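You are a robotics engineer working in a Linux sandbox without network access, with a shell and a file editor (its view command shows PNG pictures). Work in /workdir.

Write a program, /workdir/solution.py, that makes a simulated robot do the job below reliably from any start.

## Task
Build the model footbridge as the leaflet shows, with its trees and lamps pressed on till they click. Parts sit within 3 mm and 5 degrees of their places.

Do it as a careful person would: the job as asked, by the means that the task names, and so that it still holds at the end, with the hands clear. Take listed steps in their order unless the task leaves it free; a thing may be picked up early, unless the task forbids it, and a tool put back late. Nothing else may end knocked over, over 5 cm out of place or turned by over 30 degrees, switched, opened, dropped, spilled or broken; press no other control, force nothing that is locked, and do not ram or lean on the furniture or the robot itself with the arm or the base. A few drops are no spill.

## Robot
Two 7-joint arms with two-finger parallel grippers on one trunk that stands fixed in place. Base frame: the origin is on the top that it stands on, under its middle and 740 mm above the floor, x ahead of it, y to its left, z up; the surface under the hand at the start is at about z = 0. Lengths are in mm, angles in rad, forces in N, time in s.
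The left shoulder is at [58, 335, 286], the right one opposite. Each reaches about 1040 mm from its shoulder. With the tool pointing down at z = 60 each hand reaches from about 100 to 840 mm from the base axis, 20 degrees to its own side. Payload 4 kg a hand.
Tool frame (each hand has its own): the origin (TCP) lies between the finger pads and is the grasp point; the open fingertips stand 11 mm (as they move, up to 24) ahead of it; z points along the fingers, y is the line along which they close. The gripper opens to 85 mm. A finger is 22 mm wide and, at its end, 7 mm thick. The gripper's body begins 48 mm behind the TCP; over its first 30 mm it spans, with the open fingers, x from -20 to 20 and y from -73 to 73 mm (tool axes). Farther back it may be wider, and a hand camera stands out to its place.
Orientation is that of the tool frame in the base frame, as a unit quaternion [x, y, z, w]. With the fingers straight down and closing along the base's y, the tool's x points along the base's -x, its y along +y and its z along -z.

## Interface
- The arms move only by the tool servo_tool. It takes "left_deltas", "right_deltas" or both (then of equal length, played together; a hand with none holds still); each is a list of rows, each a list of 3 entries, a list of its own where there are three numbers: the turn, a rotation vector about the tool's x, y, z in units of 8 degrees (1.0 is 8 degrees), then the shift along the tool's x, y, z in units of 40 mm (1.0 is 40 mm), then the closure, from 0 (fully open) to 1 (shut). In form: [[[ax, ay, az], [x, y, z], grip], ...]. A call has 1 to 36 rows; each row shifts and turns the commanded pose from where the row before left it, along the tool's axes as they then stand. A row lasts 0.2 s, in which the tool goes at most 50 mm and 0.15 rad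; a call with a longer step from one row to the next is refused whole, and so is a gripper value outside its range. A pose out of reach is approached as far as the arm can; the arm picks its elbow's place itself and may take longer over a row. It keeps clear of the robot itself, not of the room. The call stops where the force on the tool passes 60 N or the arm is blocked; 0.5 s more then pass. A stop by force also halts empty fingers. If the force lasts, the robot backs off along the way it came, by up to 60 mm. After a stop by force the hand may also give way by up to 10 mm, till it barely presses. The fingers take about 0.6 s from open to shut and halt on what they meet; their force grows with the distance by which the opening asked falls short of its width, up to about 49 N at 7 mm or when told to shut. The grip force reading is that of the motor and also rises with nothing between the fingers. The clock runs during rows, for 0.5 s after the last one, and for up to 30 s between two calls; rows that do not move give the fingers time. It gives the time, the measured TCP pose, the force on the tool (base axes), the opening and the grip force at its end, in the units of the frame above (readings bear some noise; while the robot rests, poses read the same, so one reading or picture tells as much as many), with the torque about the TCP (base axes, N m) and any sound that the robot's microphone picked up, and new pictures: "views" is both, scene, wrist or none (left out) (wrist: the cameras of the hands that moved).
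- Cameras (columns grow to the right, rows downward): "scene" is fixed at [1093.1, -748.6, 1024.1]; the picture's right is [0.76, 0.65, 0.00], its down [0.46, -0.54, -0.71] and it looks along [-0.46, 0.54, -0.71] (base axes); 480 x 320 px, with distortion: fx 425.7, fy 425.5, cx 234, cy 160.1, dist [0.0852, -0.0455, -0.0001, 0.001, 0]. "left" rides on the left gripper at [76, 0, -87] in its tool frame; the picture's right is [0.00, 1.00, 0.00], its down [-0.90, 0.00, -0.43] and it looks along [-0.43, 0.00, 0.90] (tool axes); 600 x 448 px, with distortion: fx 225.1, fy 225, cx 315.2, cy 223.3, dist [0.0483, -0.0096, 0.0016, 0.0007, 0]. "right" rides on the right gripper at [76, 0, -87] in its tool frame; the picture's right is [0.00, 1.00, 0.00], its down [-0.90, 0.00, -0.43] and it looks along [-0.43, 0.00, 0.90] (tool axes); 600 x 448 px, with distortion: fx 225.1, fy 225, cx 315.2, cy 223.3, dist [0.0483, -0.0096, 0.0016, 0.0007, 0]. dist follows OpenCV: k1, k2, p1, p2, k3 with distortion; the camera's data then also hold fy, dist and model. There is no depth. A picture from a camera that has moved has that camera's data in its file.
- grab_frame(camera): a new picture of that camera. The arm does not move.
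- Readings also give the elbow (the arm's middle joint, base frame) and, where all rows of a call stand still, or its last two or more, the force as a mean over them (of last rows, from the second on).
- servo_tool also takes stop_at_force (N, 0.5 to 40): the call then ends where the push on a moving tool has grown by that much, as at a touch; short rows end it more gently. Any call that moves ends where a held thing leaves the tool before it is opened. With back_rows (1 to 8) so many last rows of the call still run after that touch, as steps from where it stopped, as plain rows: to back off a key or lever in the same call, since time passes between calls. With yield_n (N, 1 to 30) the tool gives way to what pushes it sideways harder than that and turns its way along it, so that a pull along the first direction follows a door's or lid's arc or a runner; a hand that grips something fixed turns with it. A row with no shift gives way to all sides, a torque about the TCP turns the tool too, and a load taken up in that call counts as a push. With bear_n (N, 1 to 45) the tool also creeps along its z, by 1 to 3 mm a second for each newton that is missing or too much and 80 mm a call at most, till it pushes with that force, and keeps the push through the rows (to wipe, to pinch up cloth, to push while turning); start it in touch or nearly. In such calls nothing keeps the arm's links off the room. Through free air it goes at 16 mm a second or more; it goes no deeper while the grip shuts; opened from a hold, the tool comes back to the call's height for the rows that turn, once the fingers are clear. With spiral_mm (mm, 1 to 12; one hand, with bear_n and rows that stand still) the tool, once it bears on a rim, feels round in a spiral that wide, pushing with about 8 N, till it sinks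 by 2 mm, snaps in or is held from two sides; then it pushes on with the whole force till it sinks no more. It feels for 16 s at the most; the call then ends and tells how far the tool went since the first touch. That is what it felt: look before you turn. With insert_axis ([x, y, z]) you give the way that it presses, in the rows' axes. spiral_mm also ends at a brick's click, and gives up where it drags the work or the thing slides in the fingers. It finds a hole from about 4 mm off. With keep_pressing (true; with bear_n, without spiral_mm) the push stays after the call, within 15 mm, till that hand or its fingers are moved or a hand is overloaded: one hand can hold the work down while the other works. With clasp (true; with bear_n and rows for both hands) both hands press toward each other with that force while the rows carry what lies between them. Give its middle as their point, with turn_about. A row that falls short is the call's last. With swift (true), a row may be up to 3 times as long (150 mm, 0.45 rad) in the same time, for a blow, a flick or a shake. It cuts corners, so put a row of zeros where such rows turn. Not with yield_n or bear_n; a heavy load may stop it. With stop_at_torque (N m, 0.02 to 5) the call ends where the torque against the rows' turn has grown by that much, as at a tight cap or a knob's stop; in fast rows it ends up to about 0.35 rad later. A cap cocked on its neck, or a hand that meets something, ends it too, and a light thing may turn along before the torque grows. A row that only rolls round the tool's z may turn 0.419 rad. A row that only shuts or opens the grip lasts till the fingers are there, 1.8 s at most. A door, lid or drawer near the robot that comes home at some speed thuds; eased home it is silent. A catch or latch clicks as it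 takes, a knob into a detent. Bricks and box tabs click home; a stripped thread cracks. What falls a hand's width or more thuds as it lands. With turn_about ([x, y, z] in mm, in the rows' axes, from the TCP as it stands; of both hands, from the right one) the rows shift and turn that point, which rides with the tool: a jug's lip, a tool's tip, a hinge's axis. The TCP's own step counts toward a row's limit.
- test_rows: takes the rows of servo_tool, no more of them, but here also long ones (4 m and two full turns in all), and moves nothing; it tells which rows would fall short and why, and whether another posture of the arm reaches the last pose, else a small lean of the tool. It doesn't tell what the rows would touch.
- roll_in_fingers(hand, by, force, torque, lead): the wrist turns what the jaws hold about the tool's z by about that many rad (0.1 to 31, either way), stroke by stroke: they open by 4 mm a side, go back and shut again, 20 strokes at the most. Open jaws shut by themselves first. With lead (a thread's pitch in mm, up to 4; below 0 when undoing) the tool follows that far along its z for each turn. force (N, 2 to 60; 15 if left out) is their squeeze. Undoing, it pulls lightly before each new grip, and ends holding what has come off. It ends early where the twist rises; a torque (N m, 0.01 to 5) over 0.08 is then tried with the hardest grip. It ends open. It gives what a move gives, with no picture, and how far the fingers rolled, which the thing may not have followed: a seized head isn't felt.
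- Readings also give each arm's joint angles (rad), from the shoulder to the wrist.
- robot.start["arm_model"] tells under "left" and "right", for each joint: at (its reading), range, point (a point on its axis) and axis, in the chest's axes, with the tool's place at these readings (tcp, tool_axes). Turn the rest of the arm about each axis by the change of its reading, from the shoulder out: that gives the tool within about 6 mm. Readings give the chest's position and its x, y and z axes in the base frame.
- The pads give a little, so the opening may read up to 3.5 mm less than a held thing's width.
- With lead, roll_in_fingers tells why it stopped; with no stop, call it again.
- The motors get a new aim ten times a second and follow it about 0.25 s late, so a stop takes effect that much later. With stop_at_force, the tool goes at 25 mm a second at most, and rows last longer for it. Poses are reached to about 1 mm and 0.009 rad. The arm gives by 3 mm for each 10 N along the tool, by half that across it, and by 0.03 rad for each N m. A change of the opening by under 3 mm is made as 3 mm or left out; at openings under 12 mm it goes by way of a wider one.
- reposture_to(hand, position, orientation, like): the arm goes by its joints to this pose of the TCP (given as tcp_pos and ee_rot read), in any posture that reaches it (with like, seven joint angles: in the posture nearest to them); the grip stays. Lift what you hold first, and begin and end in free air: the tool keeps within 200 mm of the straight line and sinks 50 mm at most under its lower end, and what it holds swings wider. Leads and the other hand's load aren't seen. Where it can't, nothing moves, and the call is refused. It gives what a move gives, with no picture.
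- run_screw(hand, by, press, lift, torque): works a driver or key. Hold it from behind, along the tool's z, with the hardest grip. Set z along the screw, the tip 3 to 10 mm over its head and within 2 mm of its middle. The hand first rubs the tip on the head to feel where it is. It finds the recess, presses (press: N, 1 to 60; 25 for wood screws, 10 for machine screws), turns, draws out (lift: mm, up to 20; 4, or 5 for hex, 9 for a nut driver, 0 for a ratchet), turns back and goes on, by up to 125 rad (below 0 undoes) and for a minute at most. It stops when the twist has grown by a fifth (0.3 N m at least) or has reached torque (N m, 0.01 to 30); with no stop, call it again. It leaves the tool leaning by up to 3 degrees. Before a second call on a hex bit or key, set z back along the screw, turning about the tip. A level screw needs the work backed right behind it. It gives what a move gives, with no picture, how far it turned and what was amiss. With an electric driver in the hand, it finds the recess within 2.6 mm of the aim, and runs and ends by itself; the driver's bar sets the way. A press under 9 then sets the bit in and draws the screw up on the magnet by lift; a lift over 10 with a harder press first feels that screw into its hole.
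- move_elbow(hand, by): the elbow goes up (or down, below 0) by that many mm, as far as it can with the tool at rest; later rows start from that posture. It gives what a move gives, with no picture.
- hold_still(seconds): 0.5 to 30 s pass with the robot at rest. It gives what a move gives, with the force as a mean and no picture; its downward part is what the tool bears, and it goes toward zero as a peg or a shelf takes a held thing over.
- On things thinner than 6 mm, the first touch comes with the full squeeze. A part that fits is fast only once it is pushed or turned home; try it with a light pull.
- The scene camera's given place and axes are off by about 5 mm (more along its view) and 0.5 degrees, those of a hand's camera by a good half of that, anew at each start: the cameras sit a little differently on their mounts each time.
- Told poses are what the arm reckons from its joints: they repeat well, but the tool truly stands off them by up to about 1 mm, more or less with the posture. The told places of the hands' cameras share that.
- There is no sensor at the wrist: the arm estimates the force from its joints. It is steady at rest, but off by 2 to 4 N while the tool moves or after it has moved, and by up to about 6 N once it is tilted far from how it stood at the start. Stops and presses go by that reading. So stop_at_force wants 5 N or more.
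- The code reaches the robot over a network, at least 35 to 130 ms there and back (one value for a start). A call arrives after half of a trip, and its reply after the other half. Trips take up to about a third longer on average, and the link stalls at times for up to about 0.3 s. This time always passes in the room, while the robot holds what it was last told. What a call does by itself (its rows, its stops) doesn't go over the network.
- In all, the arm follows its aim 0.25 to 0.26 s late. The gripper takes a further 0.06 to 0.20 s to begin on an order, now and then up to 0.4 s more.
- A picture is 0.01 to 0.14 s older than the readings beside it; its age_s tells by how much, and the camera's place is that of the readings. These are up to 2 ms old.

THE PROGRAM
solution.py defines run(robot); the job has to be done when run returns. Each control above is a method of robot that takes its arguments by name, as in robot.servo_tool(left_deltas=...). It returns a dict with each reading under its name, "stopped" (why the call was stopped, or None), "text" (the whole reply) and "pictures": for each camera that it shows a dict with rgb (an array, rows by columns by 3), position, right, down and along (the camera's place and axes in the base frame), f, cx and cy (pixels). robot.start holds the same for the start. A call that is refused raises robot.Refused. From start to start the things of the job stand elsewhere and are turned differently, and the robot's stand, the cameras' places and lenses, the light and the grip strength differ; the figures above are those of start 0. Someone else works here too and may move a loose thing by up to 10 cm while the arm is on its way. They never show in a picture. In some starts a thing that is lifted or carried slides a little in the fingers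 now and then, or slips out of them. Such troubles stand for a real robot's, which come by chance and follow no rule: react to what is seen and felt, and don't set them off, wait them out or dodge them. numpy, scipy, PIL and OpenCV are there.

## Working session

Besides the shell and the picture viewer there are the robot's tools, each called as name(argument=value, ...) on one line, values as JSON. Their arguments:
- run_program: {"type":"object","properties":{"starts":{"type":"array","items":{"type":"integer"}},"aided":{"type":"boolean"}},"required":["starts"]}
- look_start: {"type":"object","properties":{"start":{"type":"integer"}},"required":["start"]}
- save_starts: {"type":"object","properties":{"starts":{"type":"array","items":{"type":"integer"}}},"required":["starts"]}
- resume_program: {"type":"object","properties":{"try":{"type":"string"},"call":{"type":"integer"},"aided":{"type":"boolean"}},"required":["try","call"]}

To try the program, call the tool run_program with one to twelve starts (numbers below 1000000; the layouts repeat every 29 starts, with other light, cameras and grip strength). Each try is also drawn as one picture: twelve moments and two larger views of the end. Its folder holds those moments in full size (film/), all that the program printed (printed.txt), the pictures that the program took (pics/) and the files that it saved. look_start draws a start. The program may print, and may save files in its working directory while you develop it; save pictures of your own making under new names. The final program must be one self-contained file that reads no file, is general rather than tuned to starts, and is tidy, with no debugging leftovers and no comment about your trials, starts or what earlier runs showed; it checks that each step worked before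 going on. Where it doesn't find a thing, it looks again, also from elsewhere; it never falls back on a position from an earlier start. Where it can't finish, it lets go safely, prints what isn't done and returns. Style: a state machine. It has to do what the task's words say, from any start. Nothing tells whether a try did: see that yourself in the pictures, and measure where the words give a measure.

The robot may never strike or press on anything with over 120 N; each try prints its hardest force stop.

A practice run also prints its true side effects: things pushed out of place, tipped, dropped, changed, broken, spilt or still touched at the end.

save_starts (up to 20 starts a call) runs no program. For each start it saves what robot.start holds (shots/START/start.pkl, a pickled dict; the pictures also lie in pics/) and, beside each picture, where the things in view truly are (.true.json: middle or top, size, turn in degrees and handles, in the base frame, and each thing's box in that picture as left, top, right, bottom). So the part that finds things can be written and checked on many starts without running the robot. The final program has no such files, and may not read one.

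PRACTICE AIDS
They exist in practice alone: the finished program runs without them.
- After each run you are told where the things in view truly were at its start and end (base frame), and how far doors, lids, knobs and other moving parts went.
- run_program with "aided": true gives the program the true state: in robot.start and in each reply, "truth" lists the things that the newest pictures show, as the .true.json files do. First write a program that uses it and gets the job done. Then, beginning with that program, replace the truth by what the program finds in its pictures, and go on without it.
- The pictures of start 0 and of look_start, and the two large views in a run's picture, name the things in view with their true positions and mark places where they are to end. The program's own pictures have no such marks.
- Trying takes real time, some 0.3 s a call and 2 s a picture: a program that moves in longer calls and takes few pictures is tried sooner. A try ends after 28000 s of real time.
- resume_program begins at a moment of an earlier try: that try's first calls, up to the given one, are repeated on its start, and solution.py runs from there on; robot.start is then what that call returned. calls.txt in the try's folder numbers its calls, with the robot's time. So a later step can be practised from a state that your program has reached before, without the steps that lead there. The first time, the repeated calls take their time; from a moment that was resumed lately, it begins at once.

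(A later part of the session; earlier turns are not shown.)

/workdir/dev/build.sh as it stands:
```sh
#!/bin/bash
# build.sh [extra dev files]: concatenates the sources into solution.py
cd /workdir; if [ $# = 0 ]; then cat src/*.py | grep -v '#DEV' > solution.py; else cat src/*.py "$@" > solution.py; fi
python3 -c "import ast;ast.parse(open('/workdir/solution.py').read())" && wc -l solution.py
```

```bash
cd /workdir && cat src/f_plan.py
```

```text
# ---------------------------------------------------------------- planning

BITES = ((11, 0), (6, 8), (3, 25))
SPREADS, RELEASES = ((9, 0), (5, 10), (3, 30)), ((4, 0), (2.5, 15))
MOST_LEAN = 62
SAG = 14  # Room left under a carried part, in case it slides down in the fingers.
QUICK, PATIENT, BOLD = 1, 4, 10
# No hand turns a stair far enough from lying on its steps; set on an edge so, it tips onto its foot or its back.
TEETERS = [aligning(up, Z) for up in ((0.55, 0, 0.84), (-0.94, 0, -0.34))]
# A deck that is held by one edge is set on the other at such a slant, from which it tips over right side up.
SLANTS = [aligning((0, side * np.sin(tilt), np.cos(tilt)), Z) for side in (1, -1) for tilt in np.radians((40, 55))]


def lean(tool):
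    return angle_between(tool[:3, 2], -Z)


class Grasp:
    """A way to hold a part: its pose in the tool frame and the width between the pads."""

    def __init__(self, kind, held, width, cost, seats):
        self.held, self.width, self.cost, self.seats = held, width, cost, seats
        self.standoff = fingertip(width) - carry(held, kind.shape.corners)[:, 2].min() + 18


def grasps(kind, pose):
    """The ways to pinch a part at this pose that don't lean the tool too far, the cheapest first."""
    found = []
    twins, signs = (kind.twins, (1,)) if kind.is_round else (kind.twins[:1], (1, -1))
    for pinch in kind.pinches:
        for degrees, twin, sign, (bite, shallow) in itertools.product(pinch.angles, twins, signs, BITES):
            along, across = pinch.along(degrees), sign * pinch.axis
            tool = twin @ frame(np.stack([np.cross(across, along), across, along], 1),
                                pinch.point + (bite - fingertip(pinch.width)) * along)
            leaning = lean(pose @ tool)
            if leaning < MOST_LEAN:
                cost = pinch.cost + shallow + leaning ** 2 / 100
                found.append(Grasp(kind, inverse(tool), pinch.width, cost, degrees in pinch.seating))
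    return sorted(found, key=lambda grasp: grasp.cost)


def squared(kind, pose, across):
    """The same pose told the plainest way: a beam or truss right side up, a round part with its y level."""
    if kind is BEAM and pose[2, 2] < -0.5:
        return pose @ shift(2 * kind.shape.middle) @ turn(Y, 180)
    if not kind.is_round:
        return pose @ turn(Z, 180) if kind is TRUSS and pose[2, 1] < -0.5 else pose
    axis = pose[:3, 2]
    level = unit(np.cross(axis, Z) if abs(axis[2]) < 0.95 else across - (across @ axis) * axis)
    return frame(np.stack([np.cross(level, axis), level, axis], 1), pose[:3, 3])


class Transfer:
    """A planned move of one part: into a place of the model, or without one to a spot on the bench."""

    def __init__(self, part, arm, grasp, spreads, cost, place, end):
        self.part, self.arm, self.grasp, self.cost, self.place, self.end = part, arm, grasp, cost, place, end
        self.opening, self.release = (min(grasp.width + 2 * spread, OPEN) for spread in spreads)
        self.held, self.origin, self.marks, self.tries = grasp.held, part.pose, None, 0
        self.depth = place.depth if place else 0

    def goal(self, world):
        """Where the part is to end; with a place, end only tells which way round."""
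        return world.target(self.place) @ self.end if self.place else self.end

    def before(self):
        """The tool's pose from which the open hand moves in on the part."""
        return self.part.pose @ inverse(self.held) @ shift(0, 0, -self.grasp.standoff)

    def over(self):
        """The tool's pose at which the route of the empty hand ends."""
        return shift(0, 0, 30) @ self.before()

    def hover(self, world, height=14):
        """The tool's pose that holds the part so high over the tips of its pegs."""
        return shift(0, 0, self.depth + height) @ self.goal(world) @ inverse(self.held)

    def arrival(self, world):
        """The tool's pose at which the route of the loaded hand ends; for a stair, that is higher than the deck."""
        return self.hover(world, 72 if self.place and self.part.kind is STAIR else 36)

    def offset(self, world):
        """How far the held part is beside its goal, and how high over it."""
        middle = self.part.kind.shape.middle
        x, y, z = carry(self.arm.tool @ self.held, middle) - carry(self.goal(world), middle)
        return np.hypot(x, y), z


class Planner:
    """Chooses grasps, spots and routes that keep the hands and their loads clear of everything else.

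    Its patience tells how many routes it tries. When it is BOLD, the robot judges what the arms can reach.
    """

    def __init__(self, world, arms):
        self.world, self.arms = world, arms
        self.failures, self.patience = [], QUICK

    def fence_in(self):
        """Keeps each arm's links off the leaflet's upper edge, the robot's post and the other arm at its home."""
        for arm, other in itertools.permutations(self.arms):
            lines = ((carry(self.world.leaflet, np.linspace(*LEAFLET_RIDGE, 24)), 0),
                     (np.outer(range(0, 900, 30), Z), 20), (other.chain.links(other.home_joints), 55))
            arm.chain.fence = np.array([[*point, radius] for points, radius in lines for point in points])

    def shun(self, arm, tool):
        """Makes a pose that has failed dearer; after a second failure it is left for last."""
        self.failures.append((arm, tool))

    def hand_room(self, part, pose, grasp, spreads):
        """The best spread of the fingers for a grasp of the part at a pose, with its cost; None if there's no room."""
        tool, floors, things = pose @ inverse(grasp.held), self.world.floors(), self.world.things(part)
        shut = gripper_shape(grasp.width, True)
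        if gap(shut, tool, floors, 2) < 1.2 or gap(shut, tool, things, 3) < 2:
            return None
        options = []
        for spread, cost in spreads:
            shape = gripper_shape(min(grasp.width + 2 * spread, 85), True)
            ways = [tool @ shift(0, 0, -back) for back in np.linspace(0, grasp.standoff, 4)]
            room = min(gap(shape, way, things, 8) for way in ways)
            if room > 2 and all(gap(shape, way, floors + [(part.kind.shape, pose)], 2) > 1.2 for way in ways):
                options.append((cost + 4 * (8 - room), spread))
                if room > 6:
                    break
        return min(options, default=None)

    def shaft_cost(self, part, pose, grasp):
        """The cost of what a loaded hand would brush on the upright way to or from a pose."""
        things, hand = self.world.things(part), gripper_shape(grasp.width, True)
        lifts = [shift(0, 0, rise) @ pose for rise in (14, 28, 45, 70, 100)]
        brushed = max(overlap(part.kind.shape, lift, things) for lift in lifts)
        return 10 * brushed + 10 * (3 - min(gap(hand, lift @ inverse(grasp.held), things, 3) for lift in lifts))

    def visit(self, arm, part, pose, grasp, spreads):
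        """What it costs an arm to hold the part at a pose: cost, finger spread and wrist angle; or None."""
        tool = pose @ inverse(grasp.held)
        joints = arm.posture_at(tool)
        room = (joints is not None or self.patience == BOLD) and self.hand_room(part, pose, grasp, spreads)
        if not room:
            return None
        ways_out = at_height(shift(0, 0, 30) @ tool, 150), tool @ shift(0, 0, -grasp.standoff)
        if joints is not None and all(arm.chain.follows(joints, sweep(tool, far)) for far in ways_out):
            strain, wrist = 20 * max(0.8 - joints[3], 0), joints[6]
        elif self.patience == BOLD:
            strain, wrist = 30, 0
        else:
            return None
        shunned = sum(other is arm and np.less(apart(tool, failed), (10, 12)).all() for other, failed in self.failures)
        if shunned > 1 and self.patience < BOLD:
            return None
        return room[0] + self.shaft_cost(part, pose, grasp) + strain + 25 * shunned, room[1], wrist

    def cheapest(self, offers, leads_on=None):
        """The best transfer among offers of (least cost, part, arm, grasp, place, end), or None.

        leads_on is asked with the part at the end, and tells whether the job can go on from there.
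        """
        queue = sorted((offer[0], number, []) for number, offer in enumerate(offers))
        pickups, dead_ends, blocked = {}, set(), []
        while queue and len(dead_ends) < 20:
            cost, number, visits = heapq.heappop(queue)
            part, arm, grasp, place, end = offers[number][1:]
            if id(end) in dead_ends or blocked.count(arm) > 3 * self.patience or not pickups.get((arm, grasp), True):
                continue
            if len(visits) < 2:
                if (arm, grasp) not in pickups:
                    pickups[arm, grasp] = self.visit(arm, part, part.pose, grasp, SPREADS)
                visit = pickups[arm, grasp]
                if visits:
                    visit = self.visit(arm, part, self.world.target(place) @ end if place else end, grasp, RELEASES)
                if visit:
                    wrist_turn = sum(abs(visit[2] - other[2]) for other in visits)
                    heapq.heappush(queue, (cost + visit[0] + wrist_turn - 1, number, visits + [visit]))
                continue
            transfer = Transfer(part, arm, grasp, [visit[1] for visit in visits], cost, place, end)
            actual, part.pose = part.pose, end
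            goes_on = leads_on is None or leads_on()
            part.pose = actual
            if not goes_on:
                dead_ends.add(id(end))
                continue
            fetch = self.way_to_part(transfer)
            if not fetch:
                pickups[arm, grasp] = None
            elif self.way_to_goal(transfer, fetch):
                return transfer
            blocked.append(arm)
        return None

    def way_to_part(self, transfer):
        """A route from the arm's home to its grasp, or None."""
        arm, tool = transfer.arm, transfer.part.pose @ inverse(transfer.held)
        if self.patience < BOLD:
            return next(self.routes(arm, arm.home_joints, arm.home, transfer.over(), None, 25 * self.patience), None)
        paths = itertools.islice(self.routes(arm, None, arm.home, transfer.over(), None, 100), 4)
        return next(filter(arm.can_run, (path + [tool] for path in paths)), None)

    def way_to_goal(self, transfer, fetch):
        """A route for the held part from where it lies to its goal, or None."""
        arm, tool, end = transfer.arm, transfer.part.pose @ inverse(transfer.held), transfer.arrival(self.world)
        if self.patience < BOLD:
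            return next(self.routes(arm, arm.posture_at(tool), tool, end, transfer, 25 * self.patience), None)
        paths = itertools.islice(self.routes(arm, None, tool, end, transfer, 100), 4)
        return next((path for path in paths if arm.can_run(fetch + path + [transfer.hover(self.world)])), None)

    def arms_for(self, *points):
        """The arms that may reach all the points, each with a cost that grows with the stretch."""
        stretches = [(arm, max(np.linalg.norm((point - arm.chain.shoulder)[:2]) for point in points))
                     for arm in self.arms]
        return [(arm, stretch / 50) for arm, stretch in stretches if stretch < 860]

    def seating(self, part, places):
        """The best transfer of a part straight into one of the places."""
        ways = [(grasp.cost + 2 * lean(inverse(grasp.held)) + 6 * (part.kind is STAIR and grasp.held[0, 0] > 0), grasp)
                for grasp in grasps(part.kind, part.pose) if grasp.seats]
        return self.cheapest([(cost + stretch, part, arm, grasp, place, twin) for place in places
                              for arm, stretch in self.arms_for(part.middle, self.world.target(place)[:3, 3])
                              for cost, grasp in ways for twin in part.kind.twins])

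    def spots(self, part, toward):
        """Roomy points on the project board or the baseboard, near the way from a part toward a point."""
        world, reach = self.world, min(part.kind.shape.radius, 32)
        grids = [(world.board, 400, 160, 0), (world.baseboard, 70, 70, 150)]
        spots = [(np.linalg.norm(point - part.middle) / 2 + np.linalg.norm(point - toward) + cost, point)
                 for pose, long, wide, cost in grids
                 for point in carry(pose, [(x, y, 0) for x in np.arange(reach + 15 - long, long - reach - 10, 15)
                                           for y in np.arange(reach + 15 - wide, wide - reach - 10, 15)])]
        room, obstacles, chosen = Shape().lathe([(reach + 18, 3), (reach + 18, 90)]).finish(), world.obstacles(part), []
        for cost, point in sorted(spots, key=lambda spot: spot[0]):
            is_new = all(np.linalg.norm(point - other) > 55 for _, other in chosen)
            if is_new and gap(room, shift(point), obstacles, 2) > 1:
                chosen.append((cost / 10, point))
                if len(chosen) == 6:
                    break
        return chosen

    def staging(self, part, toward, rests, leads_on=None):
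        """The best transfer of a part to a free spot, where it comes to lie in one of the given ways; a truss, flat."""
        kind, offers = part.kind, []
        spots, ways, obstacles = self.spots(part, toward), grasps(kind, part.pose), self.world.obstacles(part)
        for rest in kind.rests[1:] if kind is TRUSS else rests:
            rest = shift(-carry(rest, kind.shape.middle) * [1, 1, 0] - kind.lowest(rest) * Z) @ rest
            leans = [(grasp, lean(rest @ inverse(grasp.held))) for grasp in ways]
            for (far, point), degrees in itertools.product(spots, range(0, 360, 30)):
                end = shift(point) @ turn(Z, degrees + heading(self.world.baseboard[:3, 0])) @ rest
                if kind.shape.radius < 60 or gap(kind.shape, shift(0, 0, 5) @ end, obstacles, 5) > 4:
                    offers += [(far + stretch + grasp.cost + leaning ** 2 / 100, part, arm, grasp, None, end)
                               for arm, stretch in self.arms_for(part.middle, point)
                               for grasp, leaning in leans if leaning < MOST_LEAN]
        return self.cheapest(offers, leads_on)

    def propping(self, deck):
        """The best transfer that leans an upturned deck on the piers, where it can be taken by its upper edge."""
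        upturned, offers = DECK.flips[1], []
        ways, bench = grasps(DECK, deck.pose), facing_robot(self.world.baseboard)
        for side, tilt, twin in itertools.product((0, 180), (20, 30, 40), DECK.twins):
            ledge = bench @ turn(Z, side) @ shift(0, -29, 36)
            end = ledge @ turn(X, tilt) @ shift(0, -17, 0) @ upturned @ twin
            offers += [(side / 4 + 2 * (40 - tilt) + stretch + grasp.cost, deck, arm, grasp, None, end)
                       for arm, stretch in self.arms_for(deck.middle, end[:3, 3])
                       for grasp in ways if lean(end @ inverse(grasp.held)) < MOST_LEAN]
        return self.cheapest(offers)

    def tips_free(self, deck):
        """Whether a slanting deck can be taken once it has tipped over about its lower edge."""
        edge = carry(deck.pose, (0, -29 * np.sign(deck.pose[2, 1]), 0))
        flat = Part(DECK, shift(edge) @ aligning(deck.pose[:3, 2], Z) @ shift(-edge) @ deck.pose)
        return Planner(self.world.with_parts({deck: flat}), self.arms).can_take(flat)

    def first_move(self, part, places, stagings):
        """The first transfer of a way that brings a part into one of the places by so many stagings."""
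        if stagings == 0:
            return self.seating(part, places)
        toward = self.world.target(places[0])[:3, 3]
        if part.kind is DECK and abs(part.pose[2, 1]) > 0.45:
            return (self.staging(part, toward, SLANTS, lambda: self.tips_free(part))
                    or self.staging(part, toward, SLANTS))
        if part.kind is DECK and part.pose[2, 2] < 0:
            return self.propping(part)
        rests = part.kind.rests if stagings > 1 or part.kind is BEAM else part.kind.rests[:1]
        teeters = TEETERS if part.kind is STAIR and part.pose[2, 2] < -0.4 else []
        return self.staging(part, toward, rests + teeters, lambda: self.first_move(part, places, stagings - 1))

    def can_take(self, part):
        return any(self.visit(arm, part, part.pose, grasp, SPREADS)
                   for grasp in grasps(part.kind, part.pose) for arm, _ in self.arms_for(part.middle))

    def rescue(self, part):
        """A transfer of a part that the growing bridge would hem in, or None."""
        later = Planner(self.world.foreseen(part.kind), self.arms)
        if later.can_take(part):
            return None
        return self.staging(part, part.middle, part.kind.rests, lambda: later.can_take(part))

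    def next_transfer(self, places, patience):
        """A part goes straight in if it can; else it is stood up or brought nearer first."""
        world, self.patience = self.world, patience
        for part in world.loose():
            part.pose = squared(part.kind, part.pose, world.baseboard[:3, 1])
        parts = world.loose(places[0].kind)
        urgent = next(filter(None, (self.rescue(part) for part in world.loose() if part not in parts)), None)
        if urgent:
            return urgent
        for stagings in range(3):
            transfers = list(filter(None, (self.first_move(part, places, stagings) for part in parts)))
            if transfers:
                return min(transfers, key=lambda transfer: transfer.cost)
        return None

    def making_way(self, part):
        """A transfer that takes the nearest neighbour away from a part that its neighbours hem in, or None."""
        rooms = {other: gap(other.kind.shape, other.pose, [(part.kind.shape, part.pose)], 80)
                 for other in self.world.loose() if other is not part}
        near, cleared = [other for other in sorted(rooms, key=rooms.get) if rooms[other] < 80], copy.copy(self.world)
        cleared.parts = [other for other in cleared.parts if other not in near]
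        if not Planner(cleared, self.arms).can_take(part):
            return None
        aways = {other: other.middle + 130 * unit((other.middle - part.middle) * [1, 1, 0]) for other in near}
        asides = (self.staging(other, aways[other], other.kind.rests) for other in near)
        return next(filter(None, asides), None)

    def dragging(self, part):
        """An arm, the pose of its shut hand on a lying part, and a shift across that frees the part; or None.

        A round part rolls under the fingers. The deck is drawn by a slot, into which they reach with one edge;
        upturned, by its side.
        """
        world, shape, pose, hand = self.world, part.kind.shape, part.pose, gripper_shape(0, True)
        column = part.middle + np.outer(np.arange(20, -20, -0.5), Z)
        top = column[np.argmax(shape.distance(carry(inverse(pose), column)) < 0)]
        for length, sign in itertools.product((25, 16, 50, 90, 10), (1, -1)):
            ahead = unit(sign * pose[:3, 1] * [1, 1, 0])
            moved = Part(part.kind, shift(length * ahead) @ pose)
            steps, after = [shift(share * length * ahead) for share in (0.3, 0.65, 1)], world.with_parts({part: moved})
            if (not world.is_on_table(moved.middle) or not Planner(after, self.arms).can_take(moved)
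                    or any(overlap(shape, step @ pose, world.obstacles(part)) > 1.5 for step in steps)):
                continue
            hooks = [np.eye(4)]
            if part.kind is DECK:
                slots = [(0, side * SLOT_SIDE, 15) for side in (sign, -sign)]
                notches = carry(pose, slots if pose[2, 2] > 0 else [(0, -31 * sign, 0)]) - top
                hooks = [shift(notch) @ turn(np.cross(Z, ahead), tilt) @ shift(-11 * np.sign(tilt) * ahead)
                         for tilt in (25, 15, -35) for notch in notches]
            for hook, (arm, _), side in itertools.product(hooks, self.arms_for(top, moved.middle), (180, 0)):
                tool = shift(top) @ hook @ tool_pose(fingertip(0) * Z, heading(ahead) + side)
                if all(gap(hand, step @ tool, world.things(part), 4) > 3 and arm.posture_at(step @ tool) is not None
                       for step in [np.eye(4), *steps]):
                    return arm, tool, (length + 2) * ahead
        return None

    def putting_down(self, transfer):
        """The transfer of a held part to a free spot where it can stand, else back to where it came from; or None."""
        part, arm, shape = transfer.part, transfer.arm, transfer.part.kind.shape
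        grasp = Grasp(part.kind, transfer.held, transfer.grasp.width, 0, False)
        upright = frame(transfer.goal(self.world)[:3, :3])
        upright = shift(-carry(upright, shape.middle) * [1, 1, 0] - part.kind.lowest(upright) * Z) @ upright
        spots = [] if part.kind is TRUSS else self.spots(part, part.middle)
        ends = (shift(point) @ turn(Z, degrees) @ upright
                for degrees in (0, 45, -45, 90, -90, 180) for _, point in spots)
        free = (end for end in ends
                if gap(shape, end, self.world.things(part), 5) > 4 and self.visit(arm, part, end, grasp, RELEASES))
        for end in itertools.chain(free, [transfer.origin]):
            aside = copy.copy(transfer)
            aside.place, aside.end, aside.depth = None, end, 10
            if any(self.routes(arm, arm.joints, arm.aim, aside.arrival(self.world), aside, 25)):
                return aside
        return None

    def way_out(self, arm, pose):
        """Corners drawn by chance that lead from a pose: up, and on toward the arm's easy reach, more upright."""
        random, (tilt, side) = self.world.random, attitude(pose)
        easy = arm.home[:3, 3] * [1, random.uniform(0, 1), 1] + random.normal(0, 70, 3)
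        place = [*(pose[:2, 3] + random.random() * (easy - pose[:3, 3])[:2]), random.uniform(200, 380)]
        return [pose, shift(0, 0, 20 + 200 * random.random() ** 3) @ pose,
                twist([*(tilt * random.random() ** 2), *place]) @ tool_pose((0, 0, 0), side + random.normal(0, 20))]

    def routes(self, arm, joints, start, end, transfer, detours):
        """Paths that keep the hand and a transfer's part clear: the lowest arches, then some detours.

        With joints, only those that the arm can follow from that posture are given.
        """
        others = [(other.body[0], other.home) for other in self.arms if other is not arm]
        bumps = [(COLUMN, shift(point)) for point in self.world.bumps]
        obstacles = self.world.obstacles(*([transfer.part] if transfer else [])) + others + bumps
        bodies = [(gripper_shape(transfer.grasp.width if transfer else 85, True), np.eye(4), np.eye(4))]
        bodies += [(transfer.part.kind.shape, transfer.held, shift(0, 0, -SAG))] if transfer else []
        hang = max(pose[2, 3] - carry(pose @ offset, shape.corners)[:, 2].min()
                   for pose in (start, end) for shape, offset, _ in bodies)

        def through(corners, long_way):
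            legs = [sweep(a, b, long_way and i == len(corners) // 2 - 1)
                    for i, (a, b) in enumerate(zip(corners, corners[1:]))]
            aloft = (pose for leg in [corners[1:2]] + legs[1:-1] for pose in leg)
            if all(gap(shape, sag @ pose @ offset, obstacles, 16) > 15
                   for pose in aloft for shape, offset, sag in bodies):
                return sum(legs, [])
            return None

        arches = (next(filter(None, (through([start, at_height(start, height), at_height(end, height), end], long_way)
                                     for height in np.arange(hang + (75 if transfer else 125), 420, 15))), None)
                  for long_way in (False, True))
        drawn = (through(self.way_out(arm, start) + self.way_out(arm, end)[::-1], i % 3 == 2) for i in range(detours))
        return (path for path in itertools.chain(arches, drawn)
                if path and (joints is None or arm.chain.follows(joints, path)))

    def viewpoint(self, arm, point, side, distance):
        """A pose from which the hand's camera, turned to a side, sees a point; None if the arm has none."""
        across = np.cross(unit((point - arm.chain.shoulder) * [1, 1, 0]), Z)
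        for farther, leaning in itertools.product((0, 45, 90), (0, 15, 30, -20, -35)):
            pose = shift(point) @ turn(across, leaning) @ tool_pose((distance + farther) * Z, side)
            if gap(arm.body[0], pose, self.world.obstacles(), 25) > 20 and arm.posture_at(pose) is not None:
                return pose
        return None
```

```bash
cd /workdir && cat src/g_job.py
```

```text
# ---------------------------------------------------------------- the job

# Stops of a hand's tour over its half of the bench: along the baseboard, away from the robot, height, camera side.
TOUR = ((40, 10, 120, 180), (330, -10, 175, 180), (430, 50, 175, -90), (310, 50, 175, -90), (200, 50, 175, -90),
        (60, 0, 120, -90), (70, 0, 120, 0), (150, -20, 175, 0), (340, 130, 175, 0))
MOST_SETBACKS, MOST_BUMPS, MOST_TOURS = 14, 4, 7


class State(Enum):
    LOCATE = auto()
    SURVEY = auto()
    STEADY = auto()
    CHOOSE = auto()
    FREE = auto()
    APPROACH = auto()
    GRASP = auto()
    CARRY = auto()
    ALIGN = auto()
    SEAT = auto()
    PRESS = auto()
    RELEASE = auto()
    CHECK = auto()
    SET_ASIDE = auto()
    SEARCH = auto()
    RESURVEY = auto()
    INSPECT = auto()
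    TRUE_UP = auto()
    FINISH = auto()
    DONE = auto()


class Builder:
    """The state machine. Each state is a method that does its work and gives the next state."""

    def __init__(self, robot):
        self.robot, self.world = robot, World()
        self.arms = [Arm(robot, hand) for hand in ("right", "left")]
        self.planner = Planner(self.world, self.arms)
        self.transfer = None
        self.setbacks = self.stalls = self.tours = self.inspections = 0

    def run(self):
        state = State.LOCATE
        while state is not State.DONE:
            try:
                state = getattr(self, state.name.lower())()
            except self.robot.Refused as refusal:
                print("A call was refused:", refusal)
                state = State.DONE if state is State.FINISH else State.FINISH
        undone = [place.kind.name for place in self.world.places if not place.is_done]
        print("Not in place: " + ", ".join(undone) if undone else "The footbridge is built.")

    # -------------------------------------------- helpers

    def setback(self, reason, state):
        """Goes on with a state after something has failed, unless too much has."""
        print("Setback:", reason)
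        self.setbacks += 1
        return state if self.setbacks < MOST_SETBACKS and len(self.world.bumps) < MOST_BUMPS else State.FINISH

    def lost(self, reason):
        self.world.forget(self.transfer.part)
        return self.setback(f"the {self.transfer.part.kind.name} {reason}", State.SEARCH)

    def has_slipped_out(self):
        job = self.transfer
        job.part.pose = job.arm.tool @ job.held
        if job.arm.width > max(job.grasp.width - 8, 2.5):
            return False
        job.arm.grip(job.release)
        self.world.note_fall(job.part.middle)
        return True

    def drive(self, arm, end, opening, transfer=None, any_posture=False):
        """Takes the first route to a pose that the robot expects to manage; tells whether the hand got there."""
        paths = self.planner.routes(arm, None if any_posture else arm.joints, arm.aim, end, transfer, 400)
        path = next(filter(arm.can_run, itertools.islice(paths, 30 if any_posture else 4)), None)
        arrived = bool(path) and arm.move(path, opening, rest=3)
        if path and arm.has_bumped:
            self.world.bumps.append(arm.tool[:3, 3])
        return arrived

    def park(self, arm):
        """Brings an empty hand home; only high over everything is its arm set right by the joints."""
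        if apart(arm.tool, arm.home)[0] > 20 and not self.drive(arm, arm.home, OPEN):
            if not self.drive(arm, arm.home, OPEN, any_posture=True):
                self.drive(arm, at_height(arm.aim, 300), OPEN, any_posture=True)
        if arm.tool[2, 3] > 290 and np.abs(arm.joints - arm.home_joints).max() > 0.35:
            arm.take_home_posture()
        return apart(arm.tool, arm.home)[0] <= 20

    def travel(self, arm, end, opening=None, transfer=None):
        """Brings a hand to a pose over everything that is in the way, with the other hand parked."""
        if not all(self.park(other) for other in self.arms if other is not arm):
            return False
        if self.drive(arm, end, opening, transfer):
            return True
        if arm.has_bumped:
            return False
        if transfer is None and self.park(arm) and self.drive(arm, end, opening):
            return True
        return self.planner.patience == BOLD and self.drive(arm, end, opening, transfer, any_posture=True)

    def withdraw(self):
        """Opens the fingers round the part, and takes the hand back the way it came."""
        job = self.transfer
        job.arm.grip(job.release)
        job.arm.steer(job.arm.aim @ shift(0, 0, -job.grasp.standoff), step=12)

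    def try_again(self, reason):
        """Lifts a part that didn't go home; after three tries it is gripped anew."""
        job = self.transfer
        job.tries += 1
        job.arm.steer(shift(0, 0, max(job.depth + 14 - job.offset(self.world)[1], 8)) @ job.arm.aim, step=4)
        return self.setback(f"the {job.part.kind.name} {reason}", State.ALIGN if job.tries < 3 else State.SET_ASIDE)

    def nearest_arms(self, point):
        return sorted(self.arms, key=lambda arm: np.linalg.norm(arm.chain.shoulder - point))

    def look_at(self, arm, point, side, distance):
        """A list of the view of a point, which is empty if the hand can't get there."""
        pose = self.planner.viewpoint(arm, point, side, distance)
        return [arm.view()] if pose is not None and self.travel(arm, pose, OPEN) else []

    def pinch(self, point, width, way):
        """Closes a hand across the baseboard with its fingertips at a point, draws that along a vector and lets go.

        Gives a list of the view from there afterward, which is empty if no hand can get there.
        """
        world, hand = self.world, gripper_shape(width + 16, True)
        for arm, side in itertools.product(self.nearest_arms(carry(world.baseboard, point)), (0, 180)):
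            over = tool_pose(point + (fingertip(width) + 30) * Z, side)
            if (gap(hand, shift(0, 0, -30) @ world.baseboard @ over, world.things(), 3) > 2
                    and self.travel(arm, world.baseboard @ over, width + 16) and world.track_baseboard([arm.view()])):
                arm.steer(world.baseboard @ over)
                if not arm.feel(-30 * Z, 7, 4):
                    arm.grip(width - 3)
                    start = arm.tool
                    arm.feel(way, 12, 3)
                    arm.grip(width + 16)
                    world.move_baseboard(shift((arm.tool - start)[:3, 3]) @ world.baseboard)
                arm.steer(shift(0, 0, 90) @ arm.aim)
                return [arm.view()]
        return []

    def drag(self, arm, tool, way):
        """Presses the shut fingers on a low part and draws it along a vector; tells whether they met it."""
        if not self.travel(arm, shift(0, 0, 20) @ tool, 0):
            arm.grip(OPEN)
            return False
        has_met = arm.feel(-40 * Z, 6, 2)
        if has_met:
            arm.bear(8, sweep(arm.aim, shift(way) @ arm.aim, step=3))
        arm.steer(shift(0, 0, 40) @ arm.aim)
        arm.grip(OPEN)
        return has_met

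    def tour(self, arm):
        """Views of an arm's half of the bench; each further tour stops at other points."""
        bench, stray = facing_robot(self.world.baseboard), min(self.tours, 3) * np.array([25, 25, 0, 20])
        stops = TOUR + self.world.random.uniform(-1, 1, np.shape(TOUR)) * stray
        return [view for along, away, distance, side in stops
                for view in self.look_at(arm, carry(bench, (along * arm.side, -away, 0)),
                                         heading(-bench[:3, 1]) + side * arm.side, distance)]

    # -------------------------------------------- states that look

    def locate(self):
        """Finds the baseboard roughly, from where the hands stand and with the fixed camera."""
        scene = self.robot.grab_frame(camera="scene")["pictures"]["scene"]
        views = [arm.view() for arm in self.arms] + [View(scene, Mount(scene))]
        self.world.baseboard = find_flat(BASEBOARD, views, self.world.random, GROUND - 14)
        for arm in self.arms[::-1]:
            arm.take_home_posture()
        return State.SURVEY if self.world.baseboard is not None else self.setback("no baseboard in sight", State.LOCATE)

    def survey(self):
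        """Each hand tours its half of the bench; its views set its camera right and show where the things are."""
        world, views = self.world, []
        for arm in self.arms:
            seen = self.tour(arm)
            if len(seen) < 4 or not world.calibrate(seen):
                self.tours += 1
                return self.setback("the baseboard isn't where it seemed", State.LOCATE)
            views += seen
        self.tours += 1
        if not world.find_bench(views):
            return self.setback("the bench wasn't made out", State.SURVEY)
        self.planner.fence_in()
        world.find_missing(views)
        return State.STEADY if world.has_all_parts else State.RESURVEY

    def search(self):
        """Looks from all sides at the points where parts were lost."""
        world, views = self.world, []
        while world.traces:
            point = world.traces.pop()
            arm = self.nearest_arms(point)[0]
            views += [view for side in (180, 90, 0, -90) for view in self.look_at(arm, point, side, 150)]
        world.review(views)
        world.find_missing(views)
        return State.CHOOSE if world.has_all_parts else State.RESURVEY

    def resurvey(self):
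        """Tours the whole bench again; if a part is still missing, all but the model is made out anew."""
        world = self.world
        if self.tours >= MOST_TOURS:
            return State.FINISH
        views = [view for arm in self.arms for view in self.tour(arm)]
        self.tours += 1
        if not (world.track_baseboard(views) or world.refind_baseboard(views)):
            return self.setback("the baseboard is lost", State.RESURVEY)
        world.review(views)
        world.find_missing(views)
        if not world.has_all_parts and world.find_bench(views):
            self.planner.fence_in()
            world.find_afresh(views)
        world.traces.clear()
        return State.STEADY

    def inspect(self):
        """Looks the finished model over; a part that has left its place is put back."""
        world, views = self.world, []
        self.inspections += 1
        for end in (1, -1):
            point = carry(world.baseboard, (125 * end, 0, 60))
            arm, outward = self.nearest_arms(point)[0], heading(end * world.baseboard[:3, 0])
            views += [view for side in (-90, 0, 90) for view in self.look_at(arm, point, outward + side, 110)]
        if not (world.track_baseboard(views) or world.refind_baseboard(views)):
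            return self.setback("the baseboard is lost", State.RESURVEY)
        views = world.anchored(views)
        if world.sway(views) > 2 and self.inspections < 3:
            return State.TRUE_UP
        for part in world.built()[::-1]:
            support = world.refit(part, views, 2, 1.5)
            if support is None or part.place.has_clicked or any(place.part for place in world.borne_by(part.place)):
                continue
            if support < 0.25:
                world.forget(part)
            elif not world.sits_in(part, part.place):
                world.take_out(part)
        return State.CHOOSE if world.open_places() and self.inspections < 4 else State.FINISH

    # -------------------------------------------- states that set the model right

    def steady(self):
        """Draws a baseboard that hangs over the project board's rim back onto it, by the pegs of a pier."""
        world = self.world
        for end in (1, -1):
            way = world.way_onto_board()
            views = self.pinch((105 * end, 0, 2.5), 40, way) if way is not None else []
            if views and not (world.track_baseboard(views, (10, 6, 4, 3, 2, 2)) or world.refind_baseboard(views)):
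                return self.setback("the baseboard is lost", State.RESURVEY)
        return State.CHOOSE

    def true_up(self):
        """Stands leaning trusses upright, by closing the fingers on the middle cross beam where it belongs."""
        self.pinch((0, 0, 118), 58, 0 * Z)
        return State.INSPECT

    # -------------------------------------------- states that move a part

    def choose(self):
        """Plans the next move for the leaflet's first step that isn't finished."""
        world, places = self.world, self.world.open_places()
        if world.traces:
            return State.SEARCH
        if not places:
            return State.INSPECT
        self.transfer = self.planner.next_transfer(places, QUICK) or self.planner.next_transfer(places, PATIENT)
        if self.transfer is None and all(self.park(arm) for arm in self.arms):
            self.transfer = self.planner.next_transfer(places, BOLD)
        return State.APPROACH if self.transfer else State.FREE

    def free(self):
        """Parts that can't be taken are looked for anew; every other time, a neighbour goes aside or one is dragged."""
        world, planner, kind = self.world, self.planner, self.world.open_places()[0].kind
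        parts, planner.patience = world.loose(kind), PATIENT
        self.stalls += bool(parts)
        if self.stalls % 2 == 0:
            self.transfer = next(filter(None, map(planner.making_way, parts)), None)
            if self.transfer:
                return self.setback(f"the {kind.name} is hemmed in", State.APPROACH)
            for plan in filter(None, map(planner.dragging, parts)):
                if self.drag(*plan):
                    break
        for part in parts:
            world.forget(part)
        return self.setback(f"no {kind.name} is to be had", State.SEARCH if parts else State.RESURVEY)

    def approach(self):
        """Brings the open hand before the part, and measures it from there."""
        world, job = self.world, self.transfer
        arm, part, over = job.arm, job.part, job.over()
        if not self.travel(arm, over, max(job.opening, 60)):
            self.planner.shun(arm, part.pose @ inverse(job.held))
            return self.setback(f"the {part.kind.name} wasn't reached", State.CHOOSE)
        if not arm.steer(job.before(), step=5, stop_at_force=9):
            arm.steer(over)
            self.planner.shun(arm, part.pose @ inverse(job.held))
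            return self.lost("has something in its way")
        views, screens = [arm.view()], world.screens(part)
        starts = [shift(aside * arm.tool[:3, 1]) @ part.pose for aside in (0, -2, 2)]
        fits = [settle(part.kind, views, start, [TABLE_TOP, BOARD_TOP, GROUND, DECK_TOP], screens) for start in starts]
        pose = best_borne_out(views, part.kind.shape, fits, screens)
        if edge_support(views, part.kind.shape, pose, screens)[0] < 0.38:
            return self.lost("isn't where it was")
        distance, angle = part.kind.mismatch(pose, part.pose)
        part.pose = pose
        world.review(views, part)
        if world.traces or distance > 5 or angle > 8:
            return self.setback("things have moved", State.CHOOSE)
        return State.GRASP

    def grasp(self):
        """Moves in on the part, grips it, looks how it sits, and lifts it."""
        job = self.transfer
        arm, part, shape, screens = job.arm, job.part, job.part.kind.shape, self.world.screens(job.part)
        tool, job.origin = part.pose @ inverse(job.held), part.pose
        arm.steer(job.before(), job.opening)
        if arm.feel((tool - arm.aim)[:3, 3], 8, 4) and apart(arm.tool, tool)[0] > 2.5:
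            arm.steer(job.before(), step=12)
            self.planner.shun(arm, tool)
            return self.lost("was not free to be taken")
        arm.move([], job.grasp.width + 3.5, rest=1)
        arm.grip(0)
        view = arm.view()
        job.held = fit_hold(view, shape, inverse(arm.tool) @ part.pose, screens)
        if abs(arm.width - job.grasp.width) > 4.5 or hold_support(view, shape, job.held, screens) < 0.3:
            self.withdraw()
            self.planner.shun(arm, tool)
            return self.lost("was missed")
        job.marks = Marks(view, shape, job.held, screens)
        arm.move(sweep(arm.aim, shift(0, 0, 21) @ arm.aim, step=5))
        return self.lost("slipped out") if self.has_slipped_out() else State.CARRY

    def carry(self):
        """Takes the part to a point over its goal; the last of the way down is felt, in case the part hangs low."""
        job = self.transfer
        arrived = self.travel(job.arm, job.arrival(self.world), transfer=job)
        if arrived:
            job.arm.steer(job.hover(self.world), step=5, stop_at_force=9)
        if self.has_slipped_out():
            return self.lost("slipped out")
        if not arrived:
            self.planner.shun(job.arm, job.hover(self.world, -job.depth))
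            return self.setback("the way was blocked", State.SET_ASIDE)
        return State.ALIGN

    def align(self):
        """Measures the held part and its place in one picture, and brings the one over the other."""
        world, job = self.world, self.transfer
        if self.has_slipped_out():
            return self.lost("slipped out")
        arm, part, view, screens = job.arm, job.part, job.arm.view(), world.screens(job.part)
        held, has_slid = job.marks.follow(view, job.held, screens, world.random)
        if held is None or hold_support(view, part.kind.shape, held, screens) < 0.3:
            return self.setback(f"the {part.kind.name} can't be made out", State.SET_ASIDE if job.place else State.SEAT)
        job.held = held
        if job.place and not world.track_baseboard([view]):
            arm.steer(shift(0, 0, 90) @ arm.aim)
            part.pose = arm.tool @ job.held
            found = world.refind_baseboard([arm.view()])
            return self.setback("the baseboard has moved", State.CARRY if found else State.SET_ASIDE)
        for holder in dict(job.place.holds if job.place else ()):
            world.refit(holder.part, [view], (0.4, 0.02, 0.2), (0.1, 0.4, 0.05))
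        if has_slid:
            grasp = Grasp(part.kind, held, job.grasp.width, 0, True)
            fits = self.planner.visit(arm, part, job.goal(world), grasp, RELEASES)
            return self.setback(f"the {part.kind.name} slid in the fingers", State.CARRY if fits else State.SET_ASIDE)
        low = job.hover(world, 3)
        level = at_height(low, arm.aim[2, 3])
        arm.move(sweep(arm.aim, level, step=5) + sweep(level, low, step=5), rest=2, stop_at_force=9)
        return State.SEAT

    def seat(self):
        """Lowers the part till it bears; on a rim it is lifted and tried again, then with a feel for the hole."""
        world, job = self.world, self.transfer
        arm, rim = job.arm, job.depth - 3.5
        arm.sounds = ""
        arm.feel(-(job.offset(world)[1] + 9) * Z, 7, 1.5)
        if self.has_slipped_out():
            return self.lost("slipped out")
        if not job.place:
            return State.RELEASE
        if job.offset(world)[1] > rim and job.tries > 0:
            arm.bear(10, spiral_mm=2 + job.tries)
        height = job.offset(world)[1]
        if job.place.needs_click and (height < 3.3 or arm.heard_click):
            return State.PRESS
        if not job.place.needs_click and height < rim:
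            if height > 1.8:
                arm.feel(-(height + 8) * Z, 18, 1.0)
            if job.offset(world)[1] < 1.8 or job.tries > 0:
                return State.RELEASE
        return self.try_again("stood on a rim")

    def press(self):
        """Presses a tree or a lamp on, harder each time, till it clicks or gives way in the fingers."""
        job = self.transfer
        arm, start = job.arm, job.arm.tool
        for force in (20, 30, 40, 45):
            if arm.heard_click or apart(arm.tool, start)[0] > 4:
                break
            if force < 45:
                arm.feel(-(4 + 0.45 * force) * Z, force, 1.0)
            else:
                arm.bear(force)
        job.place.has_clicked = arm.heard_click
        return State.RELEASE if job.place.has_clicked else self.try_again("didn't click")

    def release(self):
        """Lets the part go, and opens the fingers out of the camera's way."""
        job = self.transfer
        job.part.pose = job.arm.tool @ job.held
        self.withdraw()
        job.arm.grip(max(job.release, 60))
        return State.CHECK

    def check(self):
        """Looks whether the part stays where it was let go; one that is to carry others is measured from two sides."""
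        world, job = self.world, self.transfer
        arm, part, place, views = job.arm, job.part, job.place, [job.arm.view()]
        if place and not world.track_baseboard(views):
            world.refind_baseboard(views)
        part.pose = job.goal(world)
        if place and world.borne_by(place):
            side = attitude(arm.tool)[1]
            for swing in sorted((-90, 90), key=lambda swing: abs(arm.joints[6] - np.radians(swing))):
                if len(views) < 2:
                    views += world.anchored(self.look_at(arm, part.middle, side + swing, 90))
            for holder in dict(place.holds):
                world.refit(holder.part, views, (0.4, 0.1, 0.3), (0.6, 0.5, 0.2))
        support = world.refit(part, views, (2, 1, 2), (1.5, 1.5, 0.7)) or 0
        if not (place and place.has_clicked):
            if support < 0.35:
                return self.lost("didn't stay")
            if place and not world.sits_in(part, place):
                return self.setback(f"the {part.kind.name} isn't home", State.CHOOSE)
        if place:
            world.build_in(part, place)
            self.setbacks = self.stalls = 0
        return State.CHOOSE

    def set_aside(self):
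        """Puts the held part down, so that it can be gripped anew."""
        job = self.transfer
        job.part.pose = job.arm.tool @ job.held
        aside = self.planner.putting_down(job)
        if aside:
            self.transfer = aside
            return State.CARRY
        job.arm.feel(-400 * Z, 7, 4)
        job.place, job.end = None, job.arm.tool @ job.held
        return State.RELEASE

    def finish(self):
        """Sets down what a hand still holds, and takes both hands away."""
        job = self.transfer
        if job and job.arm.opening == 0:
            job.arm.feel(-400 * Z, 7, 4)
            self.withdraw()
        for arm in self.arms:
            self.park(arm)
        return State.DONE


def run(robot):
    Builder(robot).run()
```

```bash
cd /workdir && dev/build.sh && grep -n "DEV\|open(\|pickle\|debug" solution.py; cat dev/hooks.py | head -80; cat dev/u6.py; cat dev/p4.py
```

```text
2481 solution.py


# ---- development hooks
import pickle, time, traceback
import warnings; warnings.filterwarnings('ignore',message='Gimbal')
np.set_printoptions(precision=2, suppress=True, linewidth=200)
LOG=open('log.txt','w'); SNAPS=[]; B=[None]; CUR=['']; CALLS=[0]
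def log(*a): print(*a,file=LOG,flush=True)
def pshow(T): return '%s r%s'%(T[:3,3],np.degrees(rotvec(T)))
def eshow(T): return '%s e%s'%(T[:3,3].round(1),np.degrees(Rotation.from_matrix(T[:3,:3]).as_euler('xyz')).round(1))
def wsnap():
    b=B[0]; w=b.world; j=b.transfer
    return dict(baseboard=w.baseboard,board=w.board,leaflet=w.leaflet,extent=w.extent,
        parts=[(p.kind.name,p.pose,w.places.index(p.place) if p.place else None) for p in w.parts],
        job=j and dict(kind=j.part.kind.name,index=w.parts.index(j.part) if j.part in w.parts else None,held=j.held,planned=j.grasp.held,width=j.grasp.width,place=w.places.index(j.place) if j.place else None,end=j.end,hand=j.arm.hand),
        mounts={a.hand:(a.mount.error,a.mount.board_hue) for a in b.arms},arms={a.hand:(a.tool,a.joints,a.width) for a in b.arms})
def wrap(owner,name,after):
    old=owner[name] if isinstance(owner,dict) else getattr(owner,name)
    def new(*a,**k):
        r=old(*a,**k); after(r,*a,**k); return r
    if isinstance(owner,dict): owner[name]=new
    else: setattr(owner,name,new)
def on_view(v,arm,picture=None):
    n=len(SNAPS); cv2.imwrite('v%03d.png'%n,np.ascontiguousarray(v.rgb[:,:,::-1]))
    pic=dict(right=v.told[:3,0],down=v.told[:3,1],along=v.told[:3,2],position=v.told[:3,3],f=v.focal[0],fy=v.focal[1],cx=v.centre[0],cy=v.centre[1],dist=v.dist)
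    SNAPS.append(dict(pic=pic,hand=arm.hand,tool=arm.tool,width=arm.width,state=CUR[0],world=wsnap())); v.number=n
    log('  view',n,arm.hand)
wrap(Arm,'view',on_view)
def on_read(r,arm,reply):
    if B[0] is None: return
    CALLS[0]+=1; j=B[0].transfer; extra=''
    if j and CUR[0] in('align','seat','press') and j.arm is arm:
        try:
            g=j.goal(B[0].world); p=arm.tool@j.held; extra=' off %s %.2f'%(B[0].world.baseboard[:3,:3].T@(p-g)[:3,3],apart(p,g)[1])
        except Exception: pass
    odd={k:v for k,v in reply.items() if not k.startswith(('left','right','chest','stopped in','stops so')) and k not in('t','text','stopped','pictures','arm_model')}
    log('  t%.1f %s tcp%s w%.1f g%.0f F%s%s %s %s'%(reply['t'],arm.hand[0],arm.tool[:3,3].round(1),arm.width,reply[arm.hand+'_gripper_force'],np.round(reply[arm.hand+'_ft_force'],0),extra,(reply.get('stopped') or '').replace('the force on the tool changed by as much as was asked','touch')[:200].split('; the commanded')[0],odd or ''))
    known=('t:','left_','right_','chest')
    rest=[l for l in reply.get('text','').split('\n') if l.strip() and not l.startswith(known) and 'joints allow' not in l and not l.startswith(('stopped in','heard','stops so','the '))]
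    if rest: log('     text:',' | '.join(rest)[:400])
wrap(Arm,'read',on_read)
wrap(Marks,'follow',lambda r,m,view,held,*a,**k: log('  slide: best %.2f held %.2f'%m.debug[:2],pshow(m.debug[2]@inverse(held)),'SLID'*int(r[1])))
wrap(globals(),'hold_support',lambda r,view,shape,held,*a: log('  hold: from planned',pshow(held@inverse(B[0].transfer.grasp.held)),'support %.2f'%r))
wrap(globals(),'settle',lambda r,kind,views,pose,levels,screens,*a,**k: CUR[0]=='approach' and log('  settle: change %.1f %.1f'%kind.mismatch(r,pose),'support %.2f %d'%edge_support(views,kind.shape,r,screens)))
wrap(World,'fit_baseboard',lambda r,w,views,*a: log('  baseboard',r is not None and eshow(r),'support %.2f %d'%edge_support(views,BASEBOARD.shape,w.baseboard if r is None else r,w.screens())))
wrap(World,'refit',lambda r,w,part,*a,**k: log('  refit',part.kind.name,eshow(inverse(w.baseboard)@part.pose),'support',r and round(r,2)))
wrap(World,'forget',lambda r,w,part: log('  FORGET',part.kind.name,part.middle.round()))
wrap(World,'calibrate',lambda r,w,views: log('  calibrate',r,len(views),pshow(views[0].mount.error),eshow(w.baseboard)))
wrap(World,'find_bench',lambda r,w,views: log('  bench',r,w.board is not None and eshow(w.board),w.leaflet is not None and eshow(w.leaflet),w.extent and np.round(w.extent)))
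wrap(World,'find_missing',lambda r,w,views,*a,**k: log('\n'.join('  part %s %s %s %s'%(p.kind.name,p.middle.round(1),eshow(p.pose).split(' e')[1],'%.2f c%.2f'%(p.seen.support,p.seen.colour) if hasattr(p,'seen') else '') for p in w.parts if not p.place)))
def on_plan(j,pl,places,patience):
    if j:
        tool=j.part.pose@inverse(j.held); end=j.goal(pl.world)@inverse(j.held)
        log('  plan'+'!'*(patience>1)+'BOLD'*(patience>4),j.part.kind.name,j.part.middle.round(),j.arm.hand,'place',pl.world.places.index(j.place) if j.place else eshow(j.end),'cost %.0f width %d open %.0f/%.0f lean %.0f/%.0f cam %.0f/%.0f'%(j.cost,j.grasp.width,j.opening,j.release,lean(tool),lean(end),attitude(tool)[1],attitude(end)[1]),'tcp in part',inverse(j.held)[:3,3])
wrap(Planner,'next_transfer',on_plan)
wrap(Planner,'making_way',lambda j,pl,part: on_plan(j,pl,None,2))
wrap(Planner,'dragging',lambda r,pl,part: log('  DRAG',r and (r[0].hand,eshow(r[1]),r[2])))
wrap(World,'way_onto_board',lambda r,w: log('  way onto board',r))
wrap(Builder,'drive',lambda r,b,arm,end,*a,**k: r or log('  NO DRIVE',arm.hand,eshow(end),arm.joints,k))
def can_run(self,path):
    poses = path[::-(len(path) // 36 + 1)][::-1]
    try: reply = self.robot.test_rows(**{self.hand + "_deltas": rows([self.aim, *poses], self.opening)})
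    except self.robot.Refused as e: log('  CANT refused',str(e)[:200]); return False
    if "fall short" in reply["text"]: log('  CANT',reply["text"][:300].replace('\n',' '))
    return "fall short" not in reply["text"]
Arm.can_run=can_run
def staged(name):
    old=getattr(Builder,name)
    def new(self):
        CUR[0]=name; t=time.process_time(); log(name.upper()); r=old(self)
        if time.process_time()-t>3: log('  cpu %.0f s'%(time.process_time()-t))
        return r
    setattr(Builder,name,new)
for s_ in State:
    if s_ is not State.DONE: staged(s_.name.lower())
exec(EXTRA) if 'EXTRA' in globals() else None
wrap(Builder,'setback',lambda r,b,reason,*a,**k: log('  SETBACK',reason))
def run(robot):
    b=Builder(robot); B[0]=b
    try: b.run()
exec(open('/workdir/dev/p4.py').read())
for name,(x,y,h) in (('034_start260',(555.9,-78.9,90.3)),('034_start250',(570,-69.3,92)),('034_start256',(580.3,-109,-83.5)),('034_start257',(560.9,-140.7,97.4))):
    r,w,arms,pl=setup(name,999); w.parts=[p for p in w.parts if p.kind is not DECK]; d=Part(DECK,shift(x,y,12)@turn(Z,h)@DECK.flips[1]); w.parts.append(d); t0=time.time(); places=w.steps[1]
    j=pl.next_transfer(places,1) or pl.next_transfer(places,4); print(name,tshow(j,w),'%.0fs'%(time.time()-t0))
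    if not j:
        p=pl.dragging(d); print('  drag',p and (p[0].hand,eshow(p[1]),p[2])); d.pose=shift(p[2])@d.pose
        j=pl.next_transfer(places,1) or pl.next_transfer(places,4); print('  ',tshow(j,w))
    d.pose=facing_robot(w.baseboard)@shift(0,-29,36)@turn(X,50)@shift(0,-17.5,0)@DECK.flips[1]; t0=time.time()
    j=pl.next_transfer(places,1) or pl.next_transfer(places,4); print('   then',tshow(j,w),'%.0fs'%(time.time()-t0))
exec(open('/workdir/dev/r1.py').read())
import collections
class FakeRobot:
    def __init__(s,n): s.start=pickle.load(open('/workdir/shots/%d/start.pkl'%(n%29 if n%29!=14 else 43),'rb'))
def setup(name,n):
    r=Run(name); w=r.world(n); arms=[Arm(FakeRobot(int(name.split('start')[1])),h) for h in('right','left')]
    for a in arms: a.aim=a.tool=a.home; a.joints=a.chain.solve(a.home_joints,a.home)
    pl=Planner(w,arms); pl.fence_in(); return r,w,arms,pl
def why(pl,arm,part,pose,g,spreads):
    w=pl.world; tool=pose@inverse(g.held); j=arm.posture_at(tool)
    if j is None: return 'ik'
    shut=gripper_shape(g.width,True)
    if gap(shut,tool,w.floors(),2)<1.2: return 'floor'
    for q in w.parts:
        if q is not part and gap(shut,tool,[(q.kind.shape,q.pose)],3)<2: return q.kind.name
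    if gap(shut,tool,w.things(part),3)<2: return 'leaflet/robot'
    if not pl.hand_room(part,pose,g,spreads): return 'spread'
    if not pl.visit(arm,part,pose,g,spreads): return 'follow'
    return 'ok'
def report(pl,part):
    part.pose=squared(part.kind,part.pose,Y); print(part.kind.name,part.middle.round(),'axis',part.pose[:3,2].round(2))
    for arm,_ in pl.arms_for(part.middle):
        C=collections.defaultdict(collections.Counter)
        for g in grasps(part.kind,part.pose):
            C[(g.width,round(heading((inverse(g.held)[:3,2]@np.array([-Z,X+Y,Z]).T))))][why(pl,arm,part,part.pose,g,SPREADS)]+=1
        print('  ',arm.hand,' '.join('%s:%s'%(k,'OK' if c['ok'] else '/'.join(x for x in c if c[x])) for k,c in sorted(C.items())))
def tshow(j,w):
    if not j: return 'None'
    tool=j.part.pose@inverse(j.held); end=j.goal(w)@inverse(j.held)
    return '%s %s %s %s cost %.0f width %d open %.0f/%.0f lean %.0f/%.0f tcp %s'%(j.part.kind.name,j.part.middle.round(),j.arm.hand,'seat' if j.place else eshow(j.end),j.cost,j.grasp.width,j.opening,j.release,lean(tool),lean(end),inverse(j.held)[:3,3].round())
if A2 and ':' in A2[0]:
  for a in A2:
    name,n=a.split(':'); r,w,arms,pl=setup(name,int(n)); places=w.open_places()
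    for p in w.loose(places[0].kind): report(pl,p)
    t0=time.time(); print(tshow(pl.next_transfer(places,1) or pl.next_transfer(places,4),w),'%.0fs'%(time.time()-t0))
```

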